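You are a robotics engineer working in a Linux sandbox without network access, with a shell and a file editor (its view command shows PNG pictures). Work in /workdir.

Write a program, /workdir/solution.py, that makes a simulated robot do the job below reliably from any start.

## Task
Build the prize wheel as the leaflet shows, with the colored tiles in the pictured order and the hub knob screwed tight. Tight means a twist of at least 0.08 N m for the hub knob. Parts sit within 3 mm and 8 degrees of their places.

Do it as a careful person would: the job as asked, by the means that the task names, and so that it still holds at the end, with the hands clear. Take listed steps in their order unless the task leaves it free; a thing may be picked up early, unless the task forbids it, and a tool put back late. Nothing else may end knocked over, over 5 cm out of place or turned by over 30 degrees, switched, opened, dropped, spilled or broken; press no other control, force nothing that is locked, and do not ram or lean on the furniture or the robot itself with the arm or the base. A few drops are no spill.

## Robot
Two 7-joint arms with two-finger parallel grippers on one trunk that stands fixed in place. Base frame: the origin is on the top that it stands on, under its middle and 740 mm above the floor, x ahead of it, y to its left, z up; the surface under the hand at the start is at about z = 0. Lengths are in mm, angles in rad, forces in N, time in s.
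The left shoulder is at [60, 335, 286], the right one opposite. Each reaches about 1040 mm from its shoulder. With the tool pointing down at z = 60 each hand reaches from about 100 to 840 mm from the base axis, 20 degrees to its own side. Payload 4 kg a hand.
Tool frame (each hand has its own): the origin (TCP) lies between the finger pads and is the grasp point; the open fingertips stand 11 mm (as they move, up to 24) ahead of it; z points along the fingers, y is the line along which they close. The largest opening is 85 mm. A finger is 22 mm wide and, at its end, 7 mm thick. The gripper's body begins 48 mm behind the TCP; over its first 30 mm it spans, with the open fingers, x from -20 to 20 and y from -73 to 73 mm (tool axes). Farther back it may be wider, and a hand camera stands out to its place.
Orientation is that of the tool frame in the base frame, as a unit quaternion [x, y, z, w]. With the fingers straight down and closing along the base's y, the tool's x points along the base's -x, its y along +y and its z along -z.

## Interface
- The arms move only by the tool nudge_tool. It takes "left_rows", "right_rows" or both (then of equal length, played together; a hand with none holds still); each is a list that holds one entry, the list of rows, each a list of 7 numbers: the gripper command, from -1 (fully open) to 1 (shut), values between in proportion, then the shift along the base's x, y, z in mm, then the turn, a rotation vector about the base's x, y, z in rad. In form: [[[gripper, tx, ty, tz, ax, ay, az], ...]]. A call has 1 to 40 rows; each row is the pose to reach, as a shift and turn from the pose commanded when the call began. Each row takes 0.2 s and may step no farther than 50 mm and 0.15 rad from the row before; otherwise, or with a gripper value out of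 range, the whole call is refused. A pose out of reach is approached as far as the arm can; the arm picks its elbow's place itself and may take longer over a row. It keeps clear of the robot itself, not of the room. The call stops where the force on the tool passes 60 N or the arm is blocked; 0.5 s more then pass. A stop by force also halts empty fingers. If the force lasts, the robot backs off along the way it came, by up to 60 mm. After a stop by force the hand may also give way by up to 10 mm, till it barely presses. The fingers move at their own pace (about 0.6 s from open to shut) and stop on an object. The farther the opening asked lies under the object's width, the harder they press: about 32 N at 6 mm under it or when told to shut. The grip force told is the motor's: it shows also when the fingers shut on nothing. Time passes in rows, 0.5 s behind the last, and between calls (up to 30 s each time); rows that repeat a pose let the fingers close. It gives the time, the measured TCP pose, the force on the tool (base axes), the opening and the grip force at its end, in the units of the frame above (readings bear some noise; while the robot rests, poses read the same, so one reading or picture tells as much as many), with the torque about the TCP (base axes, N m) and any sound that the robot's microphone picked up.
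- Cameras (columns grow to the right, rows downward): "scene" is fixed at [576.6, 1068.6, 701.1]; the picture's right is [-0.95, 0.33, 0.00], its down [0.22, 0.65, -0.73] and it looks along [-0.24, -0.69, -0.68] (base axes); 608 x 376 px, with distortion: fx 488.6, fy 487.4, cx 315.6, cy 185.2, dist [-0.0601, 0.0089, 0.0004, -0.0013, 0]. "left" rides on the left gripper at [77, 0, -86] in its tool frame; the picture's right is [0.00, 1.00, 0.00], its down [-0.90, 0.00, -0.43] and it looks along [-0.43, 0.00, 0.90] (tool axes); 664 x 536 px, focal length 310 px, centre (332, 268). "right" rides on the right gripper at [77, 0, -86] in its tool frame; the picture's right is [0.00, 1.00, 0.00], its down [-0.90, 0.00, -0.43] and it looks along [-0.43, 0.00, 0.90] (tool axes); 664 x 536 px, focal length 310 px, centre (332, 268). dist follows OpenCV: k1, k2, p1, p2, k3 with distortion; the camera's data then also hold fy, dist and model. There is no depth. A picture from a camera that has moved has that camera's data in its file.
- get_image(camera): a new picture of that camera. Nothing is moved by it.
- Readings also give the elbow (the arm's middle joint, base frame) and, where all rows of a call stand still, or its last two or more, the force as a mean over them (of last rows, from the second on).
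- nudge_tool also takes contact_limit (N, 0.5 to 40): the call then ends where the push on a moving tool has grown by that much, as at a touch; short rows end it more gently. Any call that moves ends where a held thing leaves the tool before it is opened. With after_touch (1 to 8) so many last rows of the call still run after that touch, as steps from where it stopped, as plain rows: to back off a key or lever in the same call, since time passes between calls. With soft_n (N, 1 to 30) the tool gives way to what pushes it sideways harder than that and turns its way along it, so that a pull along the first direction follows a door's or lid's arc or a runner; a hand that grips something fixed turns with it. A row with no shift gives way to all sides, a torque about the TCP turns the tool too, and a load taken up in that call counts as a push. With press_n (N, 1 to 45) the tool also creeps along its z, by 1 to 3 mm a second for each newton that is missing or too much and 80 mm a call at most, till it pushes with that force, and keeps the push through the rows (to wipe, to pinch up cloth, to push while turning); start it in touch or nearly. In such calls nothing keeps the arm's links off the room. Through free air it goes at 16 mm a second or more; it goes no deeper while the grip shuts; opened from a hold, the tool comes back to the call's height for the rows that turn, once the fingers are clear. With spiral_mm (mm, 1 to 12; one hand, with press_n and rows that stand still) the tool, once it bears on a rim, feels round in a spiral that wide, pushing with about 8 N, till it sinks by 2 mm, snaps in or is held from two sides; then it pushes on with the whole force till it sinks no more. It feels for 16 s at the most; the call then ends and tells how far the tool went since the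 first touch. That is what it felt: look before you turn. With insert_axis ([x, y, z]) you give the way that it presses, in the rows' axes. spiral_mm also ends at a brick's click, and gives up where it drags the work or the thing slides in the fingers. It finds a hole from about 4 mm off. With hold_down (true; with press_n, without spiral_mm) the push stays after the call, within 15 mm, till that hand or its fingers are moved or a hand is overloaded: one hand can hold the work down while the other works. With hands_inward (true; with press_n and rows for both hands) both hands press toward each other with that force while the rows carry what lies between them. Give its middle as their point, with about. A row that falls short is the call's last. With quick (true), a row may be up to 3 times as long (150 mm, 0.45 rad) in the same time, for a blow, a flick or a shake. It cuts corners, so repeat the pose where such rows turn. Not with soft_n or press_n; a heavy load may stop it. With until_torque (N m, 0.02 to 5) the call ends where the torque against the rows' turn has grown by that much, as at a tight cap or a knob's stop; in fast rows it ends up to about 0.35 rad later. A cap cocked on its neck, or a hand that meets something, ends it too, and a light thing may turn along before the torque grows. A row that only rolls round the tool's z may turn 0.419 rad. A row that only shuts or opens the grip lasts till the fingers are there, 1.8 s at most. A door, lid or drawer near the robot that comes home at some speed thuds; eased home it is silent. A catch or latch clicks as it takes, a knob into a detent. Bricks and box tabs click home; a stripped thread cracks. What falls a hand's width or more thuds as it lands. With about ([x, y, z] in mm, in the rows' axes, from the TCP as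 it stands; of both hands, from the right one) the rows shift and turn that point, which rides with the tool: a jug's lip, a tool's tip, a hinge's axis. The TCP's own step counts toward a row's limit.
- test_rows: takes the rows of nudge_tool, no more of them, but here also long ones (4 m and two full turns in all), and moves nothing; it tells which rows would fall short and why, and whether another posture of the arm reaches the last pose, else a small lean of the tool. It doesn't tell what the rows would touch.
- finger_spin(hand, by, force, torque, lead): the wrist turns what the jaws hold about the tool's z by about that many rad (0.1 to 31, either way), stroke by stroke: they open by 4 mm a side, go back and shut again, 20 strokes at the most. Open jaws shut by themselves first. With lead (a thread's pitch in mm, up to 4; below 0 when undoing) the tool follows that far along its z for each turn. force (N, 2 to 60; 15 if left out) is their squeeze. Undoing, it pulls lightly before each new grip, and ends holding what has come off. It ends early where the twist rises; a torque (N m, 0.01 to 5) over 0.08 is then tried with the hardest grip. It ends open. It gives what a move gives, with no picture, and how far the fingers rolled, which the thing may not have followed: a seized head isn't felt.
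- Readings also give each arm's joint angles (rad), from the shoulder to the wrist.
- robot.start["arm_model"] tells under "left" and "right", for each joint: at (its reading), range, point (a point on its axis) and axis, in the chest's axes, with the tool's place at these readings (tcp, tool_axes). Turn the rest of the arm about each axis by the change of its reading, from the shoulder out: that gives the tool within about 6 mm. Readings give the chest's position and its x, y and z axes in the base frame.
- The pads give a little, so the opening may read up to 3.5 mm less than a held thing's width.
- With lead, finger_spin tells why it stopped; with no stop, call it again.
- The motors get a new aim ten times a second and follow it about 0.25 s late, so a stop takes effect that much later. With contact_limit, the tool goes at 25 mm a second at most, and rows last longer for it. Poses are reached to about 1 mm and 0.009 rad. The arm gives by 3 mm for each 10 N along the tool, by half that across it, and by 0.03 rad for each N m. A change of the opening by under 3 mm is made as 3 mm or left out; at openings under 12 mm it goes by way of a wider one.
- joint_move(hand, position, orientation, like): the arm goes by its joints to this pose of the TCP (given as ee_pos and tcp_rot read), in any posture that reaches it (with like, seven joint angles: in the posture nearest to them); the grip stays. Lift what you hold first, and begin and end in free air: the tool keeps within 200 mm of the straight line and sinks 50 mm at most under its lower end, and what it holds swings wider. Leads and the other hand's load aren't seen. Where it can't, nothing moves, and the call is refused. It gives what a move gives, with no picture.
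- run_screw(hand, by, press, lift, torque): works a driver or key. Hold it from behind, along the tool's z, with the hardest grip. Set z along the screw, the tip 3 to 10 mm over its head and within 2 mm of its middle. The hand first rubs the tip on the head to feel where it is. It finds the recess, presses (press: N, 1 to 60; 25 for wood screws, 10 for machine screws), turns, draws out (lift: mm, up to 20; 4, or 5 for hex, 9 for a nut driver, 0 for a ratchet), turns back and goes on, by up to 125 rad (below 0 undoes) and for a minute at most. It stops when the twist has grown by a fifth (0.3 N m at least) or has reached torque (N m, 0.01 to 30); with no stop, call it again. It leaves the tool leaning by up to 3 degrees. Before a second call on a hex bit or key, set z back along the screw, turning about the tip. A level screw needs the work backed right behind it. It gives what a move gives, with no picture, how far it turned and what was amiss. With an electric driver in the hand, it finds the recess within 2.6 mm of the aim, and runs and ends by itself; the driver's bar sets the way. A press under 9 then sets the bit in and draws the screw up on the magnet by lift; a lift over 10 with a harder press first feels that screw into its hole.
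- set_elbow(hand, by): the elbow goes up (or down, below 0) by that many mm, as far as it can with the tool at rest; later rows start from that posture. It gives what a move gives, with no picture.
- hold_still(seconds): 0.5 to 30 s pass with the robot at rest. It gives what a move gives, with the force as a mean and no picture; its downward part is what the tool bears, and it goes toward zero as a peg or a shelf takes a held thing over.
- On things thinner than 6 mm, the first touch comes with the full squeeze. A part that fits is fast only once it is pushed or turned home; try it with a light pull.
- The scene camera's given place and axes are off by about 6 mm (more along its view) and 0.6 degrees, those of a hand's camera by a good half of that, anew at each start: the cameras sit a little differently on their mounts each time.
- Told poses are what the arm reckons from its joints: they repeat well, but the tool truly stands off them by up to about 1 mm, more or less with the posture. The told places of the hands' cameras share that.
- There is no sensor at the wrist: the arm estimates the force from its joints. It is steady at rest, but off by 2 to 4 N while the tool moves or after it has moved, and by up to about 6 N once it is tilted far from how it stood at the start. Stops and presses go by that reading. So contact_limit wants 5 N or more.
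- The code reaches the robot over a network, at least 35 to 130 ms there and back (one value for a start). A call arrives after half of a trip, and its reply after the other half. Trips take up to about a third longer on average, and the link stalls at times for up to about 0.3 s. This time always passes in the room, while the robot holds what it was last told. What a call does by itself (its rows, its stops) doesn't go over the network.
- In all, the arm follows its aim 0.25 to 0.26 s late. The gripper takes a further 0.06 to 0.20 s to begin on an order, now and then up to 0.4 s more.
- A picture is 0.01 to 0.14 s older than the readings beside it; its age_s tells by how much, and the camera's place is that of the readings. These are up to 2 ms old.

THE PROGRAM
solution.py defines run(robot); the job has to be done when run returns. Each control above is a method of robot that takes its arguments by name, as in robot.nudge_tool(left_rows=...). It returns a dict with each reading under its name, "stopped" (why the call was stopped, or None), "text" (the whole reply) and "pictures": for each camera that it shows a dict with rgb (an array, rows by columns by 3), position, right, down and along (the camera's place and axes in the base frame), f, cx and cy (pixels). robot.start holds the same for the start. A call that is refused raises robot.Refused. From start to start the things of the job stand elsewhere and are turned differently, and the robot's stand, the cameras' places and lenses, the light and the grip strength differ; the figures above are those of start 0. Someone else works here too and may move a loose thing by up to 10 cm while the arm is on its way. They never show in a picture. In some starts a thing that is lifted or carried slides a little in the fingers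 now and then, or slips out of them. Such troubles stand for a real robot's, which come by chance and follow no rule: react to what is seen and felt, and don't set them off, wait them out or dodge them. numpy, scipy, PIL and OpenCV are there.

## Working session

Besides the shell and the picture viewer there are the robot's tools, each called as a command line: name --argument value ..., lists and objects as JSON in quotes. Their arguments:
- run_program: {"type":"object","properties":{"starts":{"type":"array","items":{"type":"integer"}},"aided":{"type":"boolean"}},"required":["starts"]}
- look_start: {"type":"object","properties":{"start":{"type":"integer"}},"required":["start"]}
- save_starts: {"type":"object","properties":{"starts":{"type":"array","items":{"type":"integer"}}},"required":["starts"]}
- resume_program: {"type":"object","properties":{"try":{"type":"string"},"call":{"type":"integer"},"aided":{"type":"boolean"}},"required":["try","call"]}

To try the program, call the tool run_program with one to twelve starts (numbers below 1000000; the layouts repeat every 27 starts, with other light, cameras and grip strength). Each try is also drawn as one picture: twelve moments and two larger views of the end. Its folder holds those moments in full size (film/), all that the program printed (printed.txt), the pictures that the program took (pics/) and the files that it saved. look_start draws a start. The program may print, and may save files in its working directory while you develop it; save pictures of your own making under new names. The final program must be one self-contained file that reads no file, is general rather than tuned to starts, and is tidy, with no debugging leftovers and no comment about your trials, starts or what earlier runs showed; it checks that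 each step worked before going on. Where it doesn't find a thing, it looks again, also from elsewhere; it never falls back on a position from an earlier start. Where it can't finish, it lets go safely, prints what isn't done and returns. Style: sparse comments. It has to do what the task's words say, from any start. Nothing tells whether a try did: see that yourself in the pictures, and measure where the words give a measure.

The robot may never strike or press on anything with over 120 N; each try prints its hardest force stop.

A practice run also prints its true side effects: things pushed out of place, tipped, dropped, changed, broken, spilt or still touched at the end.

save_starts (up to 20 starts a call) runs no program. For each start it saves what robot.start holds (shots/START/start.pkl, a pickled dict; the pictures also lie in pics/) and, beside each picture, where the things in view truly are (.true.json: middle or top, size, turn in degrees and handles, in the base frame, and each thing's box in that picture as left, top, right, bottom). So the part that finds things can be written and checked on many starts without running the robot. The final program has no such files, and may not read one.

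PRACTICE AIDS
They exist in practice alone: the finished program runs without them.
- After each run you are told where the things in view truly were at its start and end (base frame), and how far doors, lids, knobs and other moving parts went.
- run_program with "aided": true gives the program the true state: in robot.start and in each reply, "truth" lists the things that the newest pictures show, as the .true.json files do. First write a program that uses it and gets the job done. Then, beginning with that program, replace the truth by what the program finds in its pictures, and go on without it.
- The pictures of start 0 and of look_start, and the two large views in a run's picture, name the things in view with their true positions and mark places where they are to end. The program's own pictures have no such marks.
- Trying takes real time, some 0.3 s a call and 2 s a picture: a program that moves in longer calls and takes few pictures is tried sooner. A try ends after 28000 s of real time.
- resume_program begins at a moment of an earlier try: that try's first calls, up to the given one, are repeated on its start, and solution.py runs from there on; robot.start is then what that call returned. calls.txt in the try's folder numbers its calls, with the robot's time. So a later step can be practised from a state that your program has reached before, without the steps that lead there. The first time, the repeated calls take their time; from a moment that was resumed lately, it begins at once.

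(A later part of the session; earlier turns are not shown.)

```bash
cd /workdir; cat dev/d_view.py dev/f_find.py
```

```text
# ---------------------------------------------------------------- pictures

def sample(image, uv):
    uv = uv.astype(np.float32)
    return cv2.remap(image, uv[..., 0], uv[..., 1], cv2.INTER_LINEAR, borderMode=cv2.BORDER_CONSTANT)


def told_camera(picture):
    axes = np.array([picture["right"], picture["down"], picture["along"]], float).T
    return Pose(picture["position"], Rot.from_matrix(axes).as_matrix())


# Log(R/G), log(B/G) and log(G), each less that of the table.
COLOURS = {
    "table": (0, 0, 0), "wood": (0.28, -0.19, 0), "brown": (0.42, -0.08, -0.9), "black": (0.11, 0.17, -0.9),
    "white": (0.12, 0.15, 0.3), "pink": (0.66, 0.39, -0.3), "red": (1.0, 0.15, -0.9), "orange": (0.68, -0.5, -0.2),
    "yellow": (0.28, -0.75, 0), "green": (-0.34, -0.37, -0.2), "teal": (-0.7, 0.13, -0.1),
    "dark teal": (-0.34, -0.03, -0.8), "blue": (-0.24, 0.64, -0.6), "purple": (0.46, 0.73, -0.9),
    "pale orange": (0.6, -0.22, -0.1)}
TOLD_MOUNT = Pose((77, 0, -85.7), np.array([(0, 1, 0), (-0.90272, 0, -0.43023), (-0.43023, 0, 0.90272)]).T)


class Camera:
    def __init__(self, mount):
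        self.mount = mount
        self.table, self.table_share = np.zeros(3), 0.0

    def classify(self, rgb):
        """The index in COLOURS of each pixel; the green table serves as the colour reference."""
        log = np.log(cv2.GaussianBlur(rgb.astype(np.float32), (0, 0), 0.8) + 4)
        tones = np.dstack([log[..., 0] - log[..., 1], log[..., 2] - log[..., 1], log[..., 1]])
        some = tones[::4, ::4].reshape(-1, 3)
        greens = some[(some[:, 0] + some[:, 1] < -0.08) & (some[:, 0] < 0.03) & (some[:, 2] > 4.1)]
        if len(greens):
            greens = greens[np.abs(greens - np.median(greens, 0))[:, :2].max(1) < 0.08]
        if len(greens) / len(some) > min(self.table_share, 0.15):
            self.table, self.table_share = np.median(greens, 0), len(greens) / len(some)
        weights = np.float32([1, 1, 0.15])
        known = np.float32(list(COLOURS.values())) * weights
        return (((tones - np.float32(self.table)) * weights) @ known.T - (known ** 2).sum(1) / 2).argmax(2)


class View:
    """A picture, with the pose of the tool that carried the camera; the scene camera has no fingers."""

    def __init__(self, picture, camera, tool, gap=None):
        self.rgb, self.camera, self.tool, self.gap = picture["rgb"], camera, tool, gap
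        self.f, self.centre = picture["f"], np.array([picture["cx"], picture["cy"]]) - 0.5
        self.size = np.array(self.rgb.shape[1::-1])
        if "dist" in picture:
            before, after = (np.array([[self.f, 0, self.centre[0]], [0, fy, self.centre[1]], [0, 0, 1]])
                             for fy in (picture["fy"], self.f))
            self.rgb = cv2.undistort(self.rgb, before, np.array(picture["dist"], float), None, after)
        self.lab = cv2.GaussianBlur(cv2.cvtColor(self.rgb.astype(np.float32) / 255, cv2.COLOR_RGB2Lab), (0, 0), 0.7)
        self.hand = Shape() if gap is None else hand_shape(round(max(gap, 0) * 2) / 2, 0.8, False)

    @property
    def cam(self):
        return self.tool * self.camera.mount

    @cached_property
    def labels(self):
        return self.camera.classify(self.rgb)

    @cached_property
    def blueness(self):
        red, green, blue = cv2.split(cv2.GaussianBlur(self.rgb.astype(np.float32), (0, 0), 0.7) + 12)
        return 30 * np.log(2 * blue / (red + green))

    @cached_property
    def unhidden(self):
        return 1 - self.silhouette(self.hand, self.tool, np.zeros(2), 1, self.size)

    def ignore(self, shape, pose):
        mask = self.silhouette(shape, pose, np.zeros(2), 1, self.size)
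        self.unhidden = self.unhidden & (1 - cv2.dilate(mask, np.ones((7, 7))))

    def coloured(self, colours):
        return np.isin(self.labels, [i for i, name in enumerate(COLOURS) if name in colours]).astype(np.uint8) & self.unhidden

    def shows(self, shape, pose, colours):
        """The number of pixels in the shape's outline that have one of the colours, and of all in it."""
        mask = self.silhouette(shape, pose, np.zeros(2), 1, self.size) & self.unhidden
        return np.array([np.count_nonzero(mask & self.coloured(colours)), np.count_nonzero(mask)])

    def silhouette(self, shape, pose, corner, scale, size):
        mask = np.zeros(tuple(size[::-1]), np.uint8)
        for hull in shape.patch:
            uv = np.clip((self.project(pose(hull)) - corner) * scale, -2e4, 2e4)
            cv2.fillConvexPoly(mask, cv2.convexHull(np.round(uv * 16).astype(np.int32)), 1, cv2.LINE_8, 4)
        return mask

    def project(self, X):
        cam = self.cam
        q = (X - cam.p) @ cam.R
        return q[..., :2] / np.maximum(q[..., 2:], 1) * self.f + self.centre

    def rays(self, uv):
        xy = (np.asarray(uv, float) - self.centre) / self.f
        return unit(np.concatenate([xy, np.ones_like(xy[..., :1])], -1) @ self.cam.R.T)

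    def on_level(self, uv, z):
        d, eye = self.rays(uv), self.cam.p
        return eye + d * (z - eye[2]) / np.minimum(d[..., 2:], -0.05)

    def sees(self, X, others=()):
        uv = self.project(X)
        seen = ((uv > 4) & (uv < self.size - 5)).all(1)
        for shape, pose in ((self.hand, self.tool), *others):
            back = pose.inv()
            seen[seen] = ~shape.hides(back(X[seen]), back(self.cam.p))
        return seen

    def depths(self, shape, pose, uv):
        """How many pixels inside the shape's outline the points lie."""
        corner = np.floor(uv.min((0, 1))) - 6
        mask = self.silhouette(shape, pose, corner, 2, (2 * (uv.max((0, 1)) - corner + 6)).astype(int))
        return sample(cv2.distanceTransform(mask, cv2.DIST_L2, 3), 2 * (uv - corner)) / 2

    def match(self, shape, pose, span, others=()):
        """Edge points of a part, the gradients of their picture offsets, these offsets and their weights."""
        cam = self.cam
        P, T, W, shades = shape.edges(pose.inv()(cam.p))
        seen = self.sees(pose(P), others)
        X, T, W, shades = pose(P[seen]), T[seen] @ pose.R.T, W[seen], shades[seen]
        if not len(X):
            return X, X, W, W, W
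        uv = self.project(X)
        along = unit(self.project(X + 0.05 * T) - uv + 1e-12)
        normal = np.c_[-along[:, 1], along[:, 0]]
        left, depth, right = self.depths(shape, pose, np.array([uv - 2 * normal, uv, uv + 2 * normal]))
        if shape.brass and pose.p[2] < 10:  # lying, it mirrors the table, but yellower
            image, shades, W = self.blueness, np.sign(left - right), W * (depth < 1.1)
        else:  # edges just inside the outline would be taken for it
            image, W = self.lab, W * ((shades != 0) | (depth < 1.1) | (depth > 3.8) & (not shape.smooth))
        offset, contrast = nearest_edges(image, uv, normal, shades, span)
        q = (X - cam.p) @ cam.R
        gradient = np.c_[normal, -(normal * q[:, :2]).sum(1) / q[:, 2]] * self.f / q[:, 2:] @ cam.R.T
        return tuple(a[W > 0] for a in (X, gradient, offset, W * np.clip((contrast - 0.8) / 3, 0, 1), W))


def colour_share(views, shape, pose, colours):
    hits, pixels = sum(view.shows(shape, pose, colours) for view in views)
    return hits / max(pixels, 60)


def nearest_edges(image, uv, normal, shades, span):
    """Offset along each normal to the best edge in the image, and that edge's contrast."""
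    t = np.arange(-span - 1, span + 1.01, 0.5)
    along = np.c_[-normal[:, 1], normal[:, 0]]
    profile = sum(sample(image, (uv + s * along)[:, None] + t[None, :, None] * normal[:, None]) for s in (-1, 0, 1)) / 3
    rise = np.atleast_3d(profile[:, 3:] - profile[:, :-3]) / 1.5
    slope = np.where(shades[:, None], np.maximum(rise[..., 0] * shades[:, None], 0), np.linalg.norm(rise, axis=2))
    t = t[1:-2] + 0.25
    mid = slope[:, 1:-1]
    peak = (mid >= slope[:, :-2]) & (mid > slope[:, 2:])
    score = np.where(peak, np.minimum(mid, 12) * np.exp(-0.5 * (t[1:-1] / (0.7 * span)) ** 2), 0)
    k, i = score.argmax(1) + 1, np.arange(len(uv))
    a, b, c = slope[i, k - 1], slope[i, k], slope[i, k + 1]
    offset = t[k] + 0.25 * (a - c) / np.minimum(a - 2 * b + c, -1e-6)
    found = score.max(1) > 0
    return np.where(found, offset, span), np.where(found, b, 0)


def robust_step(J, offset, weight, prior, pull, span):
    step = np.zeros(J.shape[1])
    for _ in range(5):
        w = weight / (1 + ((offset - J @ step) / (0.3 * span)) ** 2)
        step = np.linalg.solve(J.T @ (J * w[:, None]) + prior, J.T @ (w * offset) + prior @ pull)
    return step


def agreement(residual, weight, full):
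    return float((np.minimum(2 * weight, full) * (np.abs(residual) < 0.8)).sum() / full.sum())


WIDE, COARSE, FINE = (18, 13, 10, 7, 5, 3, 2, 1.5), (10, 7, 5, 3, 2, 1.5), (4, 3, 2, 1.5)
SIXTH, TURNS = np.radians(range(-28, 29, 4)), np.radians(sorted(range(-180, 180, 30), key=abs))


def best(poses):
    return max(poses, key=lambda pose: pose.support)


def fit(views, shape, pose, sigma, spans=FINE, others=(), axes=None, pivot=(0, 0, 0)):
    """Refines a pose on the edges in the views. sigma: how far the pivot may shift (mm) and turn (rad) along the axes.

    The result carries its support, the share of visible edges that were found, and their count.
    """
    axes = np.eye(3) if axes is None else axes
    anchor = pose
    prior = np.diag(1 / np.maximum(sigma, 1e-5) ** 2)
    support = count = 0
    for span in spans:
        X, G, offset, weight, full = (np.concatenate(a) for a in zip(*(v.match(shape, pose, span, others) for v in views)))
        count = len(X)
        if count < 12:
            support = 0
            break
        J = np.c_[G @ axes, np.cross(X - pose(pivot), G) @ axes]
        pull = np.r_[(anchor(pivot) - pose(pivot)) @ axes, rotv(anchor.R @ pose.R.T) @ axes]
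        step = robust_step(J, offset, weight, prior, pull, span)
        pose = pose.turned(rotm(axes @ step[3:]), pose(pivot)).shifted(axes @ step[:3])
        support = agreement(offset - J @ step, weight, full)
    pose = Pose(pose.p, pose.R)
    pose.support, pose.count = support, count
    return pose


def fit_mount(views, mount, pose):
    """Fits the hand camera's mount to the finger pads and to the wheel, which lies level in the views."""
    prior = np.diag(1 / np.array([5, 5, 5, 0.008, 0.008, 0.008, 20, 20, 2, 0.3]) ** 2)
    camera = views[0].camera
    camera.mount = mount
    pose = fit(views[-1:], WHEEL, pose, [5, 5, 0.1, 0, 0, 0.2], COARSE)
    for span in (*WIDE, 1.5):
        rows = []
        for v in views:
            hand = v.hand
            for shape, at, moves in ((pads_shape(v.gap), v.tool, 0), (WHEEL, pose, 1)):
                v.hand = hand if moves else Shape()
                X, G, offset, weight, full = v.match(shape, at, span)
                J = np.c_[-G @ v.tool.R, -np.cross(X - v.cam.p, G) @ v.tool.R, moves * G, moves * np.cross(X - at.p, G)[:, 2]]
                rows.append((J, offset, weight, full))
        J, offset, weight, full = (np.concatenate(a) for a in zip(*rows))
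        pull = np.r_[TOLD_MOUNT.p - camera.mount.p, rotv(TOLD_MOUNT.R @ camera.mount.R.T), 0, 0, 0, 0]
        step = robust_step(J, offset, weight, prior, pull, span)
        camera.mount = camera.mount.turned(rotm(step[3:6])).shifted(step[:3])
        pose = pose.turned(rotm(EZ * step[9])).shifted(step[6:9])
    mount, camera.mount = camera.mount, TOLD_MOUNT
    mount.support = agreement(offset - J @ step, weight, full)
    return mount


# ---------------------------------------------------------------- finding things

class Blob:
    """A patch of a part's colours in a view, on a coarse grid."""
    SIZE = np.array([96, 96])

    def __init__(self, view, outline):
        (u, v), radius = cv2.minEnclosingCircle(outline)
        self.view, self.uv, self.radius = view, np.array([u, v]), radius
        self.scale = 48 / (2 * radius + 6)
        self.corner = self.uv - 48 / self.scale
        mask = cv2.drawContours(np.zeros_like(view.unhidden), [outline], 0, 1, -1)
        warp = np.c_[np.eye(2), -self.corner] * self.scale
        self.mask, self.unhidden, table = (cv2.warpAffine(m, warp, (96, 96))
                                           for m in (mask, view.unhidden, view.coloured(["table"])))
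        around = cv2.dilate(self.mask, np.ones((13, 13))) & self.unhidden & (1 - self.mask)
        self.on_table = (around & table).sum() > 0.4 * around.sum()

    def sized_like(self, shape, point):
        cam = self.view.cam
        return 0.4 * shape.girth < self.radius * ((point - cam.p) @ cam.axis) / self.view.f < 1.7 * shape.extent

    def compare(self, shape, pose):
        """How well the shape's silhouette covers the patch, and the ray on which its origin would do so best."""
        whole = self.view.silhouette(shape, pose, self.corner, self.scale, self.SIZE)
        seen = whole & self.unhidden
        a, b = cv2.moments(self.mask, True), cv2.moments(seen, True)
        uv = self.view.project(pose.p)
        if not a["m00"] or not b["m00"]:
            return 0.0, self.view.rays(uv)
        shift = np.array([a[m] / a["m00"] - b[m] / b["m00"] for m in ("m10", "m01")]) / self.scale
        overlap = np.count_nonzero(seen & self.mask) / np.count_nonzero(seen | self.mask)
        return overlap * min(1, 1.6 * b["m00"] / whole.sum()), self.view.rays(uv + shift)


def blobs(view, colours):
    mask = cv2.morphologyEx(view.coloured(colours), cv2.MORPH_CLOSE, np.ones((3, 3)))
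    outlines, links = cv2.findContours(cv2.morphologyEx(mask, cv2.MORPH_OPEN, np.ones((3, 3))),
                                       cv2.RETR_CCOMP, cv2.CHAIN_APPROX_SIMPLE)
    return [o for i, o in enumerate(outlines) if links[0, i, 3] < 0 and cv2.contourArea(o) > 14]


def meet(views, rays, z):
    """The point nearest to the rays; a single ray is cut at the height z."""
    across = [np.eye(3) - np.outer(d, d) for d in rays]
    level = 1e-4 * np.outer(EZ, EZ)
    return np.linalg.solve(sum(across) + level, sum(m @ v.cam.p for m, v in zip(across, views)) + level @ EZ * z)


def cover(group, shape, pose, rounds):
    for _ in range(rounds):
        rays = [blob.compare(shape, pose)[1] for blob in group]
        pose = Pose(meet([blob.view for blob in group], rays, pose.p[2]), pose.R)
    pose.overlap = float(np.mean([blob.compare(shape, pose)[0] for blob in group]))
    return pose


def blob_groups(views, part):
    """Patches of a fitting size, one from each view, with the point at which their rays meet."""
    for colours in part.colours:
        found = [[(v, o, v.rays(cv2.minEnclosingCircle(o)[0])) for o in blobs(v, colours)] for v in views]
        for group in product(*found):
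            _, outlines, rays = zip(*group)
            point = meet(views, rays, part.level + part.shape.middle[2])
            miss = max(norm(np.cross(point - v.cam.p, d)) for v, d in zip(views, rays))
            ahead = all((point - v.cam.p) @ d > 40 for v, d in zip(views, rays))
            if ahead and miss < 2 + 0.25 * part.shape.extent and -12 < point[2] < 115 and norm(point) < 1150:
                group = [Blob(v, o) for v, o in zip(views, outlines)]
                if all(blob.sized_like(part.shape, point) for blob in group):
                    yield group, point


def settled(views, part, pose, others):
    """Fits the nearest pose in which the part would rest on a level surface."""
    tilt = min(part.tilts, key=lambda t: abs(t - pose.tilt))
    pose = pose.turned(swing(pose.axis, polar(np.sin(tilt), heading(pose.axis), np.cos(tilt))))
    pose = fit(views, part.shape, pose, [4, 4, 4 * (len(views) > 1), 0, 0, 0.2], COARSE[2:], others)
    if pose(part.shape.cloud)[:, 2].min() < 3:
        pose = fit(views, part.shape, part.shape.grounded(pose), [4, 4, 0.2, 0, 0, 0.2], COARSE[2:], others)
    return pose


def sightings(views, part, others=()):
    """Poses at which the part may be, the likeliest first. One view alone takes it to lie at its usual height."""
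    shape, found = part.shape, []
    sigma = [5, 5, 0.5, 0, 0, 0.2] if len(views) == 1 else [4, 4, 4, 0.2, 0.2, 0.2]
    for group, point in blob_groups(views, part):
        rests = part.rests[:-1] + list(part.stands) * (len(views) > 1) + part.rests[-1:]
        tried = [cover(group, shape, Pose(point - R @ shape.middle, R), 2) for R in rests]
        fits = []
        for pose in tried[:1] + tried[-1:] + sorted(tried[1:-1], key=lambda p: -p.overlap)[:6]:
            pose = cover(group, shape, pose, 2)
            if pose.overlap > 0.35:
                fits.append(cover(group, shape, fit(views, shape, pose, sigma, COARSE[1:], others), 0))
        if fits:
            pose = max(fits, key=merit)
            for ray in (blob.view.rays(blob.uv) for blob in group * (len(group) > 1)):
                moved = (fit(views, shape, pose.shifted(ray * d), sigma, COARSE[2:], others) for d in (-5, 5))
                pose = max([pose, *(cover(group, shape, p, 0) for p in moved)], key=merit)
            calm = cover(group, shape, settled(views, part, pose, others), 0)
            pose = calm if merit(calm) > merit(pose) - 0.16 else pose
            pose.on_table = group[0].on_table
            found.append(pose)
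    return sorted((pose for pose in found if pose.overlap > 0.4), key=merit, reverse=True)


def tipped_wheel(views, level, others):
    """Fits a wheel that lies partly on something else."""
    measure = partial(fit, views, WHEEL, sigma=[9, 9, 9, 0.2, 0.2, 0.2], others=others)
    starts = [WHEEL.grounded(level.turned(rotm(polar(tilt, a)))) for tilt in (0.12, 0.3, 0.5) for a in TURNS]
    pose = best(measure(start, spans=WIDE) for start in [level.raised(15), *starts])
    return best(measure(pose * flat(0, 0, 0, a), spans=COARSE) for a in SIXTH)


def lettering(view, pose):
    """The contrast of the print on a tile's top."""
    X = pose(np.mgrid[-8:19, -16:17, 6.5:7].reshape(3, -1).T)
    shades = sample(view.lab[..., 0], view.project(X).reshape(27, 33, 2))
    return float(np.percentile(np.abs(shades - cv2.blur(shades, (7, 7))), 90)) * bool(view.sees(X).all())


def lettered_side(views, pose):
    """Of the two poses that fit a tile's outline, the one that fits its print."""
    if sum((view.cam.p - pose.p) @ pose.axis for view in views) < 0:
        pose = pose * OVER
    if 0 < max(lettering(view, pose) for view in views) < 1.5:
        return (TILE.grounded(pose.levelled()) if pose.tilt < 0.1 and pose.p[2] < 8 else pose) * OVER
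    return pose


def specks(view, colour):
    """Where a colour shows, apart from its broad patches."""
    mask = view.coloured([colour])
    closed = cv2.morphologyEx(view.coloured([colour, f"pale {colour}"]), cv2.MORPH_CLOSE, np.ones((7, 7)))
    return mask > cv2.dilate(cv2.erode(closed, np.ones((19, 19))), np.ones((35, 35)))


def streaks(views, part, others=()):
    """Poses at which a thin part may lie: its colour shows along a short line, and not beside that."""
    masks = [cv2.blur(np.float32(sum(specks(view, colour) for colour in part.colours[0])), (3, 3)) for view in views]
    seeds = 2 * np.argwhere(masks[0][::2, ::2] > 0.3)[:6000, ::-1]
    probe = np.array([(x, y, 0) for y in (0, -8, 8) for x in range(-16, 17, 4)])
    lines, found = [], []
    for level, R in product((4, 12, 40, 47) if len(seeds) else (), spun(16, PI)):
        middles = views[0].on_level(seeds, level)
        shares = [sample(mask, view.project(middles[:, None] + probe @ R.T)).reshape(-1, 3, 9).mean(2)
                  for view, mask in zip(views, masks)]
        scores = np.min([share[:, 0] - share[:, 1:].mean(1) for share in shares], 0)
        lines += [(score, Pose(p, R)) for score, p in zip(scores[scores > 0.2], middles[scores > 0.2])]
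    lines.sort(key=lambda line: -line[0])
    sigma = [4, 4, 3, 0.1, 0.1, 0.1] if len(views) > 1 else [4, 4, 0.1, 0, 0, 0.1]
    for line in distinct([line for _, line in lines[:3000]], 14)[:8]:
        tilts = [part.tilts[-1]] if len(views) == 1 or line.p[2] < 6 else [PI / 2, 1.2, 1.9]
        starts = [line * Pose((x, 0, 0), R) for x in (-6, 0, 6) for tilt in tilts for R in spun(2, tip=EY * tilt)]
        fits = [fit(views, part.shape, start, sigma, COARSE[2:], others) for start in starts]
        fits = [p for p in fits if p.count > 75 * len(views) and clearance(part.shape, p.raised(2.5), others) > -1]
        if fits:
            pose = best(fits)
            found.append(settled(views, part, pose, others) if pose.p[2] < 6 else pose)
            found[-1].on_table = False
    return sorted((pose for pose in found if pose.support > 0.5), key=lambda pose: -pose.support)


def distinct(poses, apart):
    """The poses, less those that lie near an earlier one."""
    kept = []
    for pose in poses:
        if all(norm(pose.p - other.p) > apart for other in kept):
            kept.append(pose)
    return kept


def merit(pose):
    return pose.overlap + pose.support
```

```bash
cd /workdir; cat dev/e_arm.py; cat dev/dbg.py; cat mk.sh st.sh lg.sh
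```

```text
# ---------------------------------------------------------------- arms

CRUISE, OVERHEAD = 100.0, 320.0  # heights that clear the kit, and the leaflet too


class Trouble(Exception):
    """A step did not work out."""


class Buried(Trouble):
    """A part can't be seen or got at."""


def hand_down(p, yaw, lean=0.0):
    """The tool pointing down, its camera looking toward yaw; a positive lean raises the camera."""
    return Pose(p, rotm(EZ * yaw) @ np.diag([-1.0, 1, -1]) @ rotm(EY * lean))


class Kinematics:
    def __init__(self, start, hand):
        model = start["arm_model"][hand]
        chest = Pose(start["chest position"], Rot.from_matrix(np.array(start["chest axes"]).T).as_matrix())
        self.zero, self.limits = np.array(model["at"]), np.array(model["range"])
        self.points, self.axes = chest(model["point"]), unit(np.array(model["axis"]) @ chest.R.T)
        self.tool = chest * Pose(model["tcp"], Rot.from_matrix(np.array(model["tool_axes"]).T).as_matrix())
        self.shoulder = np.r_[self.points[0, :2], self.points[1, 2]]
        self.upper = norm(self.points[3] - self.points[1])
        self.fore = norm(self.points[5] - self.points[3])
        self.hand = norm(self.tool.p - self.points[5])

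    def forward(self, q):
        R, t, points, axes = np.eye(3), np.zeros(3), [], []
        for p, a, angle in zip(self.points, self.axes, q - self.zero):
            points.append(R @ p + t)
            axes.append(R @ a)
            S = rotm(a * angle)
            t, R = t + R @ (p - S @ p), R @ S
        return Pose(t, R) * self.tool, np.array(points), np.array(axes)

    def solve(self, pose, margin=0.08):
        """Joint angles for a pose with the elbow up, or None where that is out of reach."""
        wrist = pose.p - self.hand * pose.axis - self.shoulder
        c = (wrist @ wrist - self.upper ** 2 - self.fore ** 2) / (2 * self.upper * self.fore)
        if not np.cos(self.limits[3, 1]) < c < 0.93:
            return None
        bend = np.arccos(c)
        lift = np.arccos(wrist[2] / norm(wrist)) - np.arctan2(self.fore * np.sin(bend), self.upper + self.fore * c)
        q = np.array([heading(wrist) * self.axes[0, 2], lift, 0, bend, 0, max(PI - lift - bend, 0.3), 0])
        at, _, axes = self.forward(q)
        q[6] = np.arctan2(np.cross(at.R[:, 0], pose.R[:, 0]) @ axes[6], at.R[:, 0] @ pose.R[:, 0])
        free = [0, 1, 3, 4, 5, 6]
        for _ in range(25):
            at, points, axes = self.forward(q)
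            error = np.r_[(pose.p - at.p) / 300, rotv(pose.R @ at.R.T)]
            if np.abs(error).max() < 1e-3:
                q = wrap(q)
                room = np.minimum(q - self.limits[:, 0], self.limits[:, 1] - q) * [1, 1, 1, 3, 1, 1, 1]
                return q if room.min() > margin and q[5] > 0.15 else None
            J = np.c_[np.cross(axes, at.p - points) / 300, axes].T[:, free]
            step = np.linalg.solve(J.T @ J + 1e-4 * np.eye(6), J.T @ error)
            q[free] += step / max(1, np.abs(step).max() / 0.4)
        return None


class Arm:
    def __init__(self, robot, hand):
        self.robot, self.name, self.reading = robot, hand, robot.start
        self.kin, self.camera = Kinematics(robot.start, hand), Camera(TOLD_MOUNT)
        self.aim, self.doubt = self.pose, 1.0
        self.opening = 85.0
        self.load, self.held, self.width = None, None, 0.0

    def read(self, what):
        return self.reading[f"{self.name}_{what}"]

    @property
    def pose(self):
        return Pose(self.read("ee_pos"), Rot.from_quat(self.read("tcp_rot")).as_matrix())

    @property
    def gap(self):
        return self.read("finger_gap")

    @property
    def joints(self):
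        return np.array(self.read("joint angles"))

    def observe(self, pose, variance):
        """Blends a measured pose into the commanded one, from which the rows count."""
        if norm(pose.p - self.aim.p) > 2.5 or angle(pose, self.aim) > 0.025:
            self.doubt = 100.0
        gain = self.doubt / (self.doubt + variance)
        self.aim, self.doubt = between(self.aim, pose, gain), (1 - gain) * self.doubt + 0.004

    def view(self, picture):
        return View(picture, self.camera, told_camera(picture) * TOLD_MOUNT.inv(), self.gap)

    def look(self):
        view = self.view(self.robot.get_image(camera=self.name)["pictures"][self.name])
        self.observe(view.tool, 0.1)
        return view

    def call(self, control, **arguments):
        self.reading = getattr(self.robot, control)(**arguments)
        self.aim, self.doubt = self.pose, 0.6
        return self.reading["text"]

    def rows(self, poses):
        grip, rows, last = np.clip(1 - self.opening / 42.5, -1, 1), [], np.zeros(3)
        for pose in poses:
            turn = rotv(pose.R @ self.aim.R.T)
            last = turn - 2 * PI * unit(turn) if norm(turn - last) > PI else turn
            rows.append(np.r_[grip, pose.p - self.aim.p, last].tolist())
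        return {f"{self.name}_rows": [rows]}

    def play(self, poses, **options):
        """One call through the poses; tells whether it was stopped."""
        doubt = self.doubt
        self.call("nudge_tool", **self.rows(poses), **options)
        if not self.reading["stopped"] and "press_n" not in options:
            self.aim, self.doubt = poses[-1], doubt
            self.observe(self.pose, 2.0)
        if self.load and not self.holds():
            raise Trouble(f"the {self.load.name} slipped out")
        return bool(self.reading["stopped"])

    def follow(self, path, stride=40.0, **options):
        """Goes along a list of poses at an even pace, easing in and out; tells whether it was stopped."""
        path = [self.aim, *path]
        cost = [max(norm(b.p - a.p) / stride, angle(a, b) / 0.125, 1e-6) for a, b in zip(path, path[1:])]
        total = np.r_[0, np.cumsum(cost)]
        pace = np.ones(int(np.ceil(total[-1] + 1)))
        pace[[0, -1]] = 0.5
        poses = []
        for s in np.cumsum(pace) / pace.sum() * total[-1]:
            i = min(np.searchsorted(total, s) - 1, len(path) - 2)
            poses.append(between(path[i], path[i + 1], (s - total[i]) / (total[i + 1] - total[i])))
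        while poses:
            if norm(poses[0].p - self.aim.p) > 49 or angle(poses[0], self.aim) > 0.148:
                return True
            count = next((i for i, p in enumerate(poses[:40]) if angle(p, self.aim) > 2.9), 40)
            if self.play(poses[:count], **options):
                return True
            poses = poses[count:]
        return False

    def move(self, pose, stride=40.0, **options):
        return self.follow([pose], stride, **options)

    def press(self, force, rows=5, **options):
        self.play([self.aim] * rows, press_n=force, insert_axis=[0, 0, -1], **options)

    def grip(self, opening):
        self.opening = opening
        self.play([self.aim] * 2)

    def holds(self):
        return self.width - 4.5 < self.gap < self.width + 3

    def above(self, pose, height=CRUISE):
        """The pose, raised until the hand and its load are clear of that height."""
        lowest = pose(hand_shape(30).cloud)[:, 2].min()
        if self.load:
            lowest = min(lowest, (pose * self.held)(self.load.shape.cloud)[:, 2].min())
        return pose.raised(max(height - lowest, 0))

    def route(self, goal, height):
        """Up to the height, across without passing the wrist's stop, and down to the goal."""
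        start, end = self.above(self.aim, height), self.above(goal, height)
        q0, q1 = self.joints, self.kin.solve(goal, 0)
        if q1 is None:
            raise Trouble("a pose is out of reach")
        steps = np.linspace(0, 1, 21)
        chain = [self.kin.forward(q0 + s * (q1 - q0))[0] for s in steps]
        turns = [rotv(p.R @ c.R.T) for p, c in ((start, chain[0]), (end, chain[-1]))]
        path = []
        for s, c in zip(steps, chain):
            R = rotm((1 - s) * turns[0] + s * turns[1]) @ c.R
            pose = Pose(c.p + (1 - s) * (start.p - chain[0].p) + s * (end.p - chain[-1].p),
                        swing(R[:, 2], unit((1 - s) * start.axis + s * end.axis)) @ R)
            pose.p[2] = (1 - s) * start.p[2] + s * end.p[2]
            path.append(self.above(pose, height))
        return [*path, goal]

    def reaches(self, goal, height=CRUISE):
        """Asks the robot, which knows its own body."""
        try:
            return "every row is in reach" in self.robot.test_rows(**self.rows(self.route(goal, height)))["text"]
        except (Trouble, self.robot.Refused):
            return False

    def unwind(self):
        """Turns the wrist back over, high above the table, where a leaning pose has left it inverted."""
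        away = heading(self.aim.p - self.kin.shoulder)
        station = hand_down(self.kin.shoulder * [1, 1, 0] + polar(400, away, OVERHEAD + 75), away + PI)
        self.move(self.above(self.aim, OVERHEAD + 50))
        self.call("joint_move", hand=self.name, position=station.p.tolist(),
                  orientation=Rot.from_matrix(station.R).as_quat().tolist(), like=self.kin.solve(station).tolist())

    def travel(self, goal, height=CRUISE):
        stopped = self.follow(self.route(goal, height), 26 if self.load else 40)
        if goal.tilt > 2.7 and self.joints[5] < 0:
            self.unwind()
            stopped = self.follow(self.route(goal, height), 26)
        elif goal.tilt > 2.7 and abs(self.joints[2]) > 1.1:
            self.call("set_elbow", hand=self.name, by=300)
        if stopped or norm(self.pose.p - goal.p) > 6 or angle(self.pose, goal) > 0.06:
            raise Trouble("the arm did not get there")

# ---- development aids
import pickle as _pk
np.set_printoptions(precision=2, suppress=True, linewidth=170)
_N, _K, _T = [0], {}, {'time': 0, 'truth': {}}
def P(p):
    if p is None: return 'None'
    return f'{p.p} yaw {np.degrees(p.yaw):.1f} tilt {np.degrees(p.tilt):.1f}' + (f' sup {p.support:.2f}/{getattr(p, "count", 0)}' if hasattr(p, 'support') else '') + (f' iou {p.overlap:.2f}' if hasattr(p, 'overlap') else '')
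def note(*a):
    with open('log.txt', 'a') as f:
        print(f'[{_T["time"]:.0f} v{_N[0]}]', *(x.name if isinstance(x, (Part, Arm)) else P(x) if isinstance(x, Pose) else f'{x:.2f}' if isinstance(x, float) else x for x in a), file=f)
_look = Arm.look
def _look2(self):
    v = _look(self)
    _N[0] += 1
    _K[self.name] = _K.get(self.name, 0) + 1
    c = self.camera
    _pk.dump(dict(png=cv2.imencode('.png', v.rgb[:, :, ::-1])[1], k=_K[self.name], f=v.f, tool=(v.tool.p, v.tool.R), gap=v.gap, mount=(c.mount.p, c.mount.R), name=self.name, table=(c.table, c.table_share),
                  held=self.load and (self.load.name, self.held.p, self.held.R), truth=self.reading.get('truth'),
                  things=[(t.name, t.pose.p, t.pose.R) for t in _T['job'].things if t.pose]), open(f'v{_N[0]:03d}.pkl', 'wb'))
    return v
Arm.look = _look2
_call = Arm.call
def _call2(self, control, **o):
    r = _call(self, control, **o)
    _T['time'] = self.reading['time']
    extra = [l for l in r.split('\n') if not l.startswith(('time', 'left_', 'right_', 'chest', 'left joints', 'right joints', 'stops so far'))]
    o = {k: v for k, v in o.items() if not k.endswith('rows') and k != 'insert_axis'}
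    if extra and not (o.get('contact_limit') and len(extra) == 1 and 'as much as was asked' in extra[0]):
        note('   ', self, control, o, 'F', self.read('ft_force'), 'gap', self.gap, extra)
    q = self.joints

    return r
Arm.call = _call2
_init = Job.__init__
def _init2(self, robot):
    _T['job'] = self
    _init(self, robot)
Job.__init__ = _init2
_rec = Bench.recognise
def _rec2(self, part, views):
    r = _rec(self, part, views)
    note('recognise', part, r, part.pose)
    return r
Job.recognise = _rec2
_tinit = Trouble.__init__
def _tinit2(self, *a):
    _tinit(self, *a); note('TROUBLE', *a)
Trouble.__init__ = _tinit2
class _Count:
    def __init__(self, robot): self.r, self.n, self.start = robot, 0, robot.start; self.Refused = robot.Refused
    def __getattr__(self, k):
        f = getattr(self.r, k)
        def g(**a):
            self.n += 1
            return f(**a)
        return g
_SKIP = object()
def _enc(job, x):
    if isinstance(x, Pose): return ('@P', x.p, x.R)
    if isinstance(x, Part): return ('@T', job.things.index(x))
    if isinstance(x, Arm): return ('@A', x.name)
    if isinstance(x, (list, set, tuple)):
        r = [_enc(job, y) for y in x]
        return _SKIP if any(y is _SKIP for y in r) else ('@L', type(x).__name__, r)
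    if x is None or isinstance(x, (int, float, str, bool, np.ndarray, np.generic)): return x
    return _SKIP
def _dec(job, arms, x):
    if isinstance(x, tuple):
        if x[0] == '@P': return Pose(x[1], x[2])
        if x[0] == '@T': return job.things[x[1]]
        if x[0] == '@A': return arms[x[1]]
        return {'list': list, 'set': set, 'tuple': tuple}[x[1]](_dec(job, arms, y) for y in x[2])
    return x
_STATIC = {'things', 'steps', 'grips', 'rests', 'colours', 'tiles', 'pegs', 'overviews', 'entry', 'push', 'drop', 'level', 'seat', 'base', 'name', 'slender', 'flips', 'tilts', 'stands', 'pushes'}
def _objs(job):
    arms = sorted(job.arms, key=lambda a: a.name)
    return [job, *job.things, *arms, *(a.camera for a in arms), job.scene_camera]
def checkpoint(job, part):
    state = [{k: e for k, v in vars(o).items() if k not in _STATIC and (e := _enc(job, v)) is not _SKIP} for o in _objs(job)]
    _pk.dump((job.robot.n, state), open(f'ck{job.robot.n}.pkl', 'wb'))
    note('CHECKPOINT', job.robot.n, part)
def _find_ck(robot):
    import glob
    cands = [l.split() for l in open('/workdir/resume.txt') if l.strip()]
    def dist(f):
        st = _pk.load(open(f, 'rb'))[1]
        arms = [s for s in st if 'aim' in s]
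        return sum(norm(s['aim'][1] - np.array(robot.start[h + '_ee_pos'])) for s, h in zip(arms, ('left', 'right')))
    return min((c[0] for c in cands), key=dist)
def run(robot):
    r = _Count(robot)
    job = Job(r)
    if robot.start['time'] > 1:
        r.n, state = _pk.load(open(_find_ck(robot), 'rb'))
        arms = {a.name: a for a in job.arms}
        for o, s in zip(_objs(job), state):
            for k, v in s.items():
                if k not in _STATIC: setattr(o, k, _dec(job, arms, v))
    if 'tweak' in globals(): tweak(job)
    job.run()
_reaches = Arm.reaches
def _reaches2(self, goal, height=CRUISE):
    r = _reaches(self, goal, height)
    if not r:
        try: t = self.robot.r.test_rows(**self.rows(self.route(goal, height)))['text']; self.robot.n += 1
        except Exception as e: t = repr(e)
        note('    unreachable', goal, self.joints, self.kin.solve(goal), t[:400])
    return r
Arm.reaches = _reaches2
#!/bin/bash
cd /workdir/dev; cat a_head.py b_shape.py c_parts.py d_view.py e_arm.py f_find.py g_job.py "$@" > ../solution.py; python3 -m py_compile ../solution.py
#!/bin/bash
# st.sh run : troubles and key events
f=$(ls -d /workdir/runs/$1* | head -1)/log.txt
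grep -v "confirm\| held \|inspect.*tile\|inspect peg\|unreachable\|pose is out of reach\|press \|CHECKP" $f | sed 's/{.*}//' | cut -c1-${2:-130}
#!/bin/bash
# lg.sh run [from-pattern] : compact log
f=$(ls -d /workdir/runs/$1* | head -1)/log.txt
sed -n "/${2:-.}/,\$p" $f | grep -v "confirm\| held \|inspect.*tile\|finger_spin" | cut -c1-150
```

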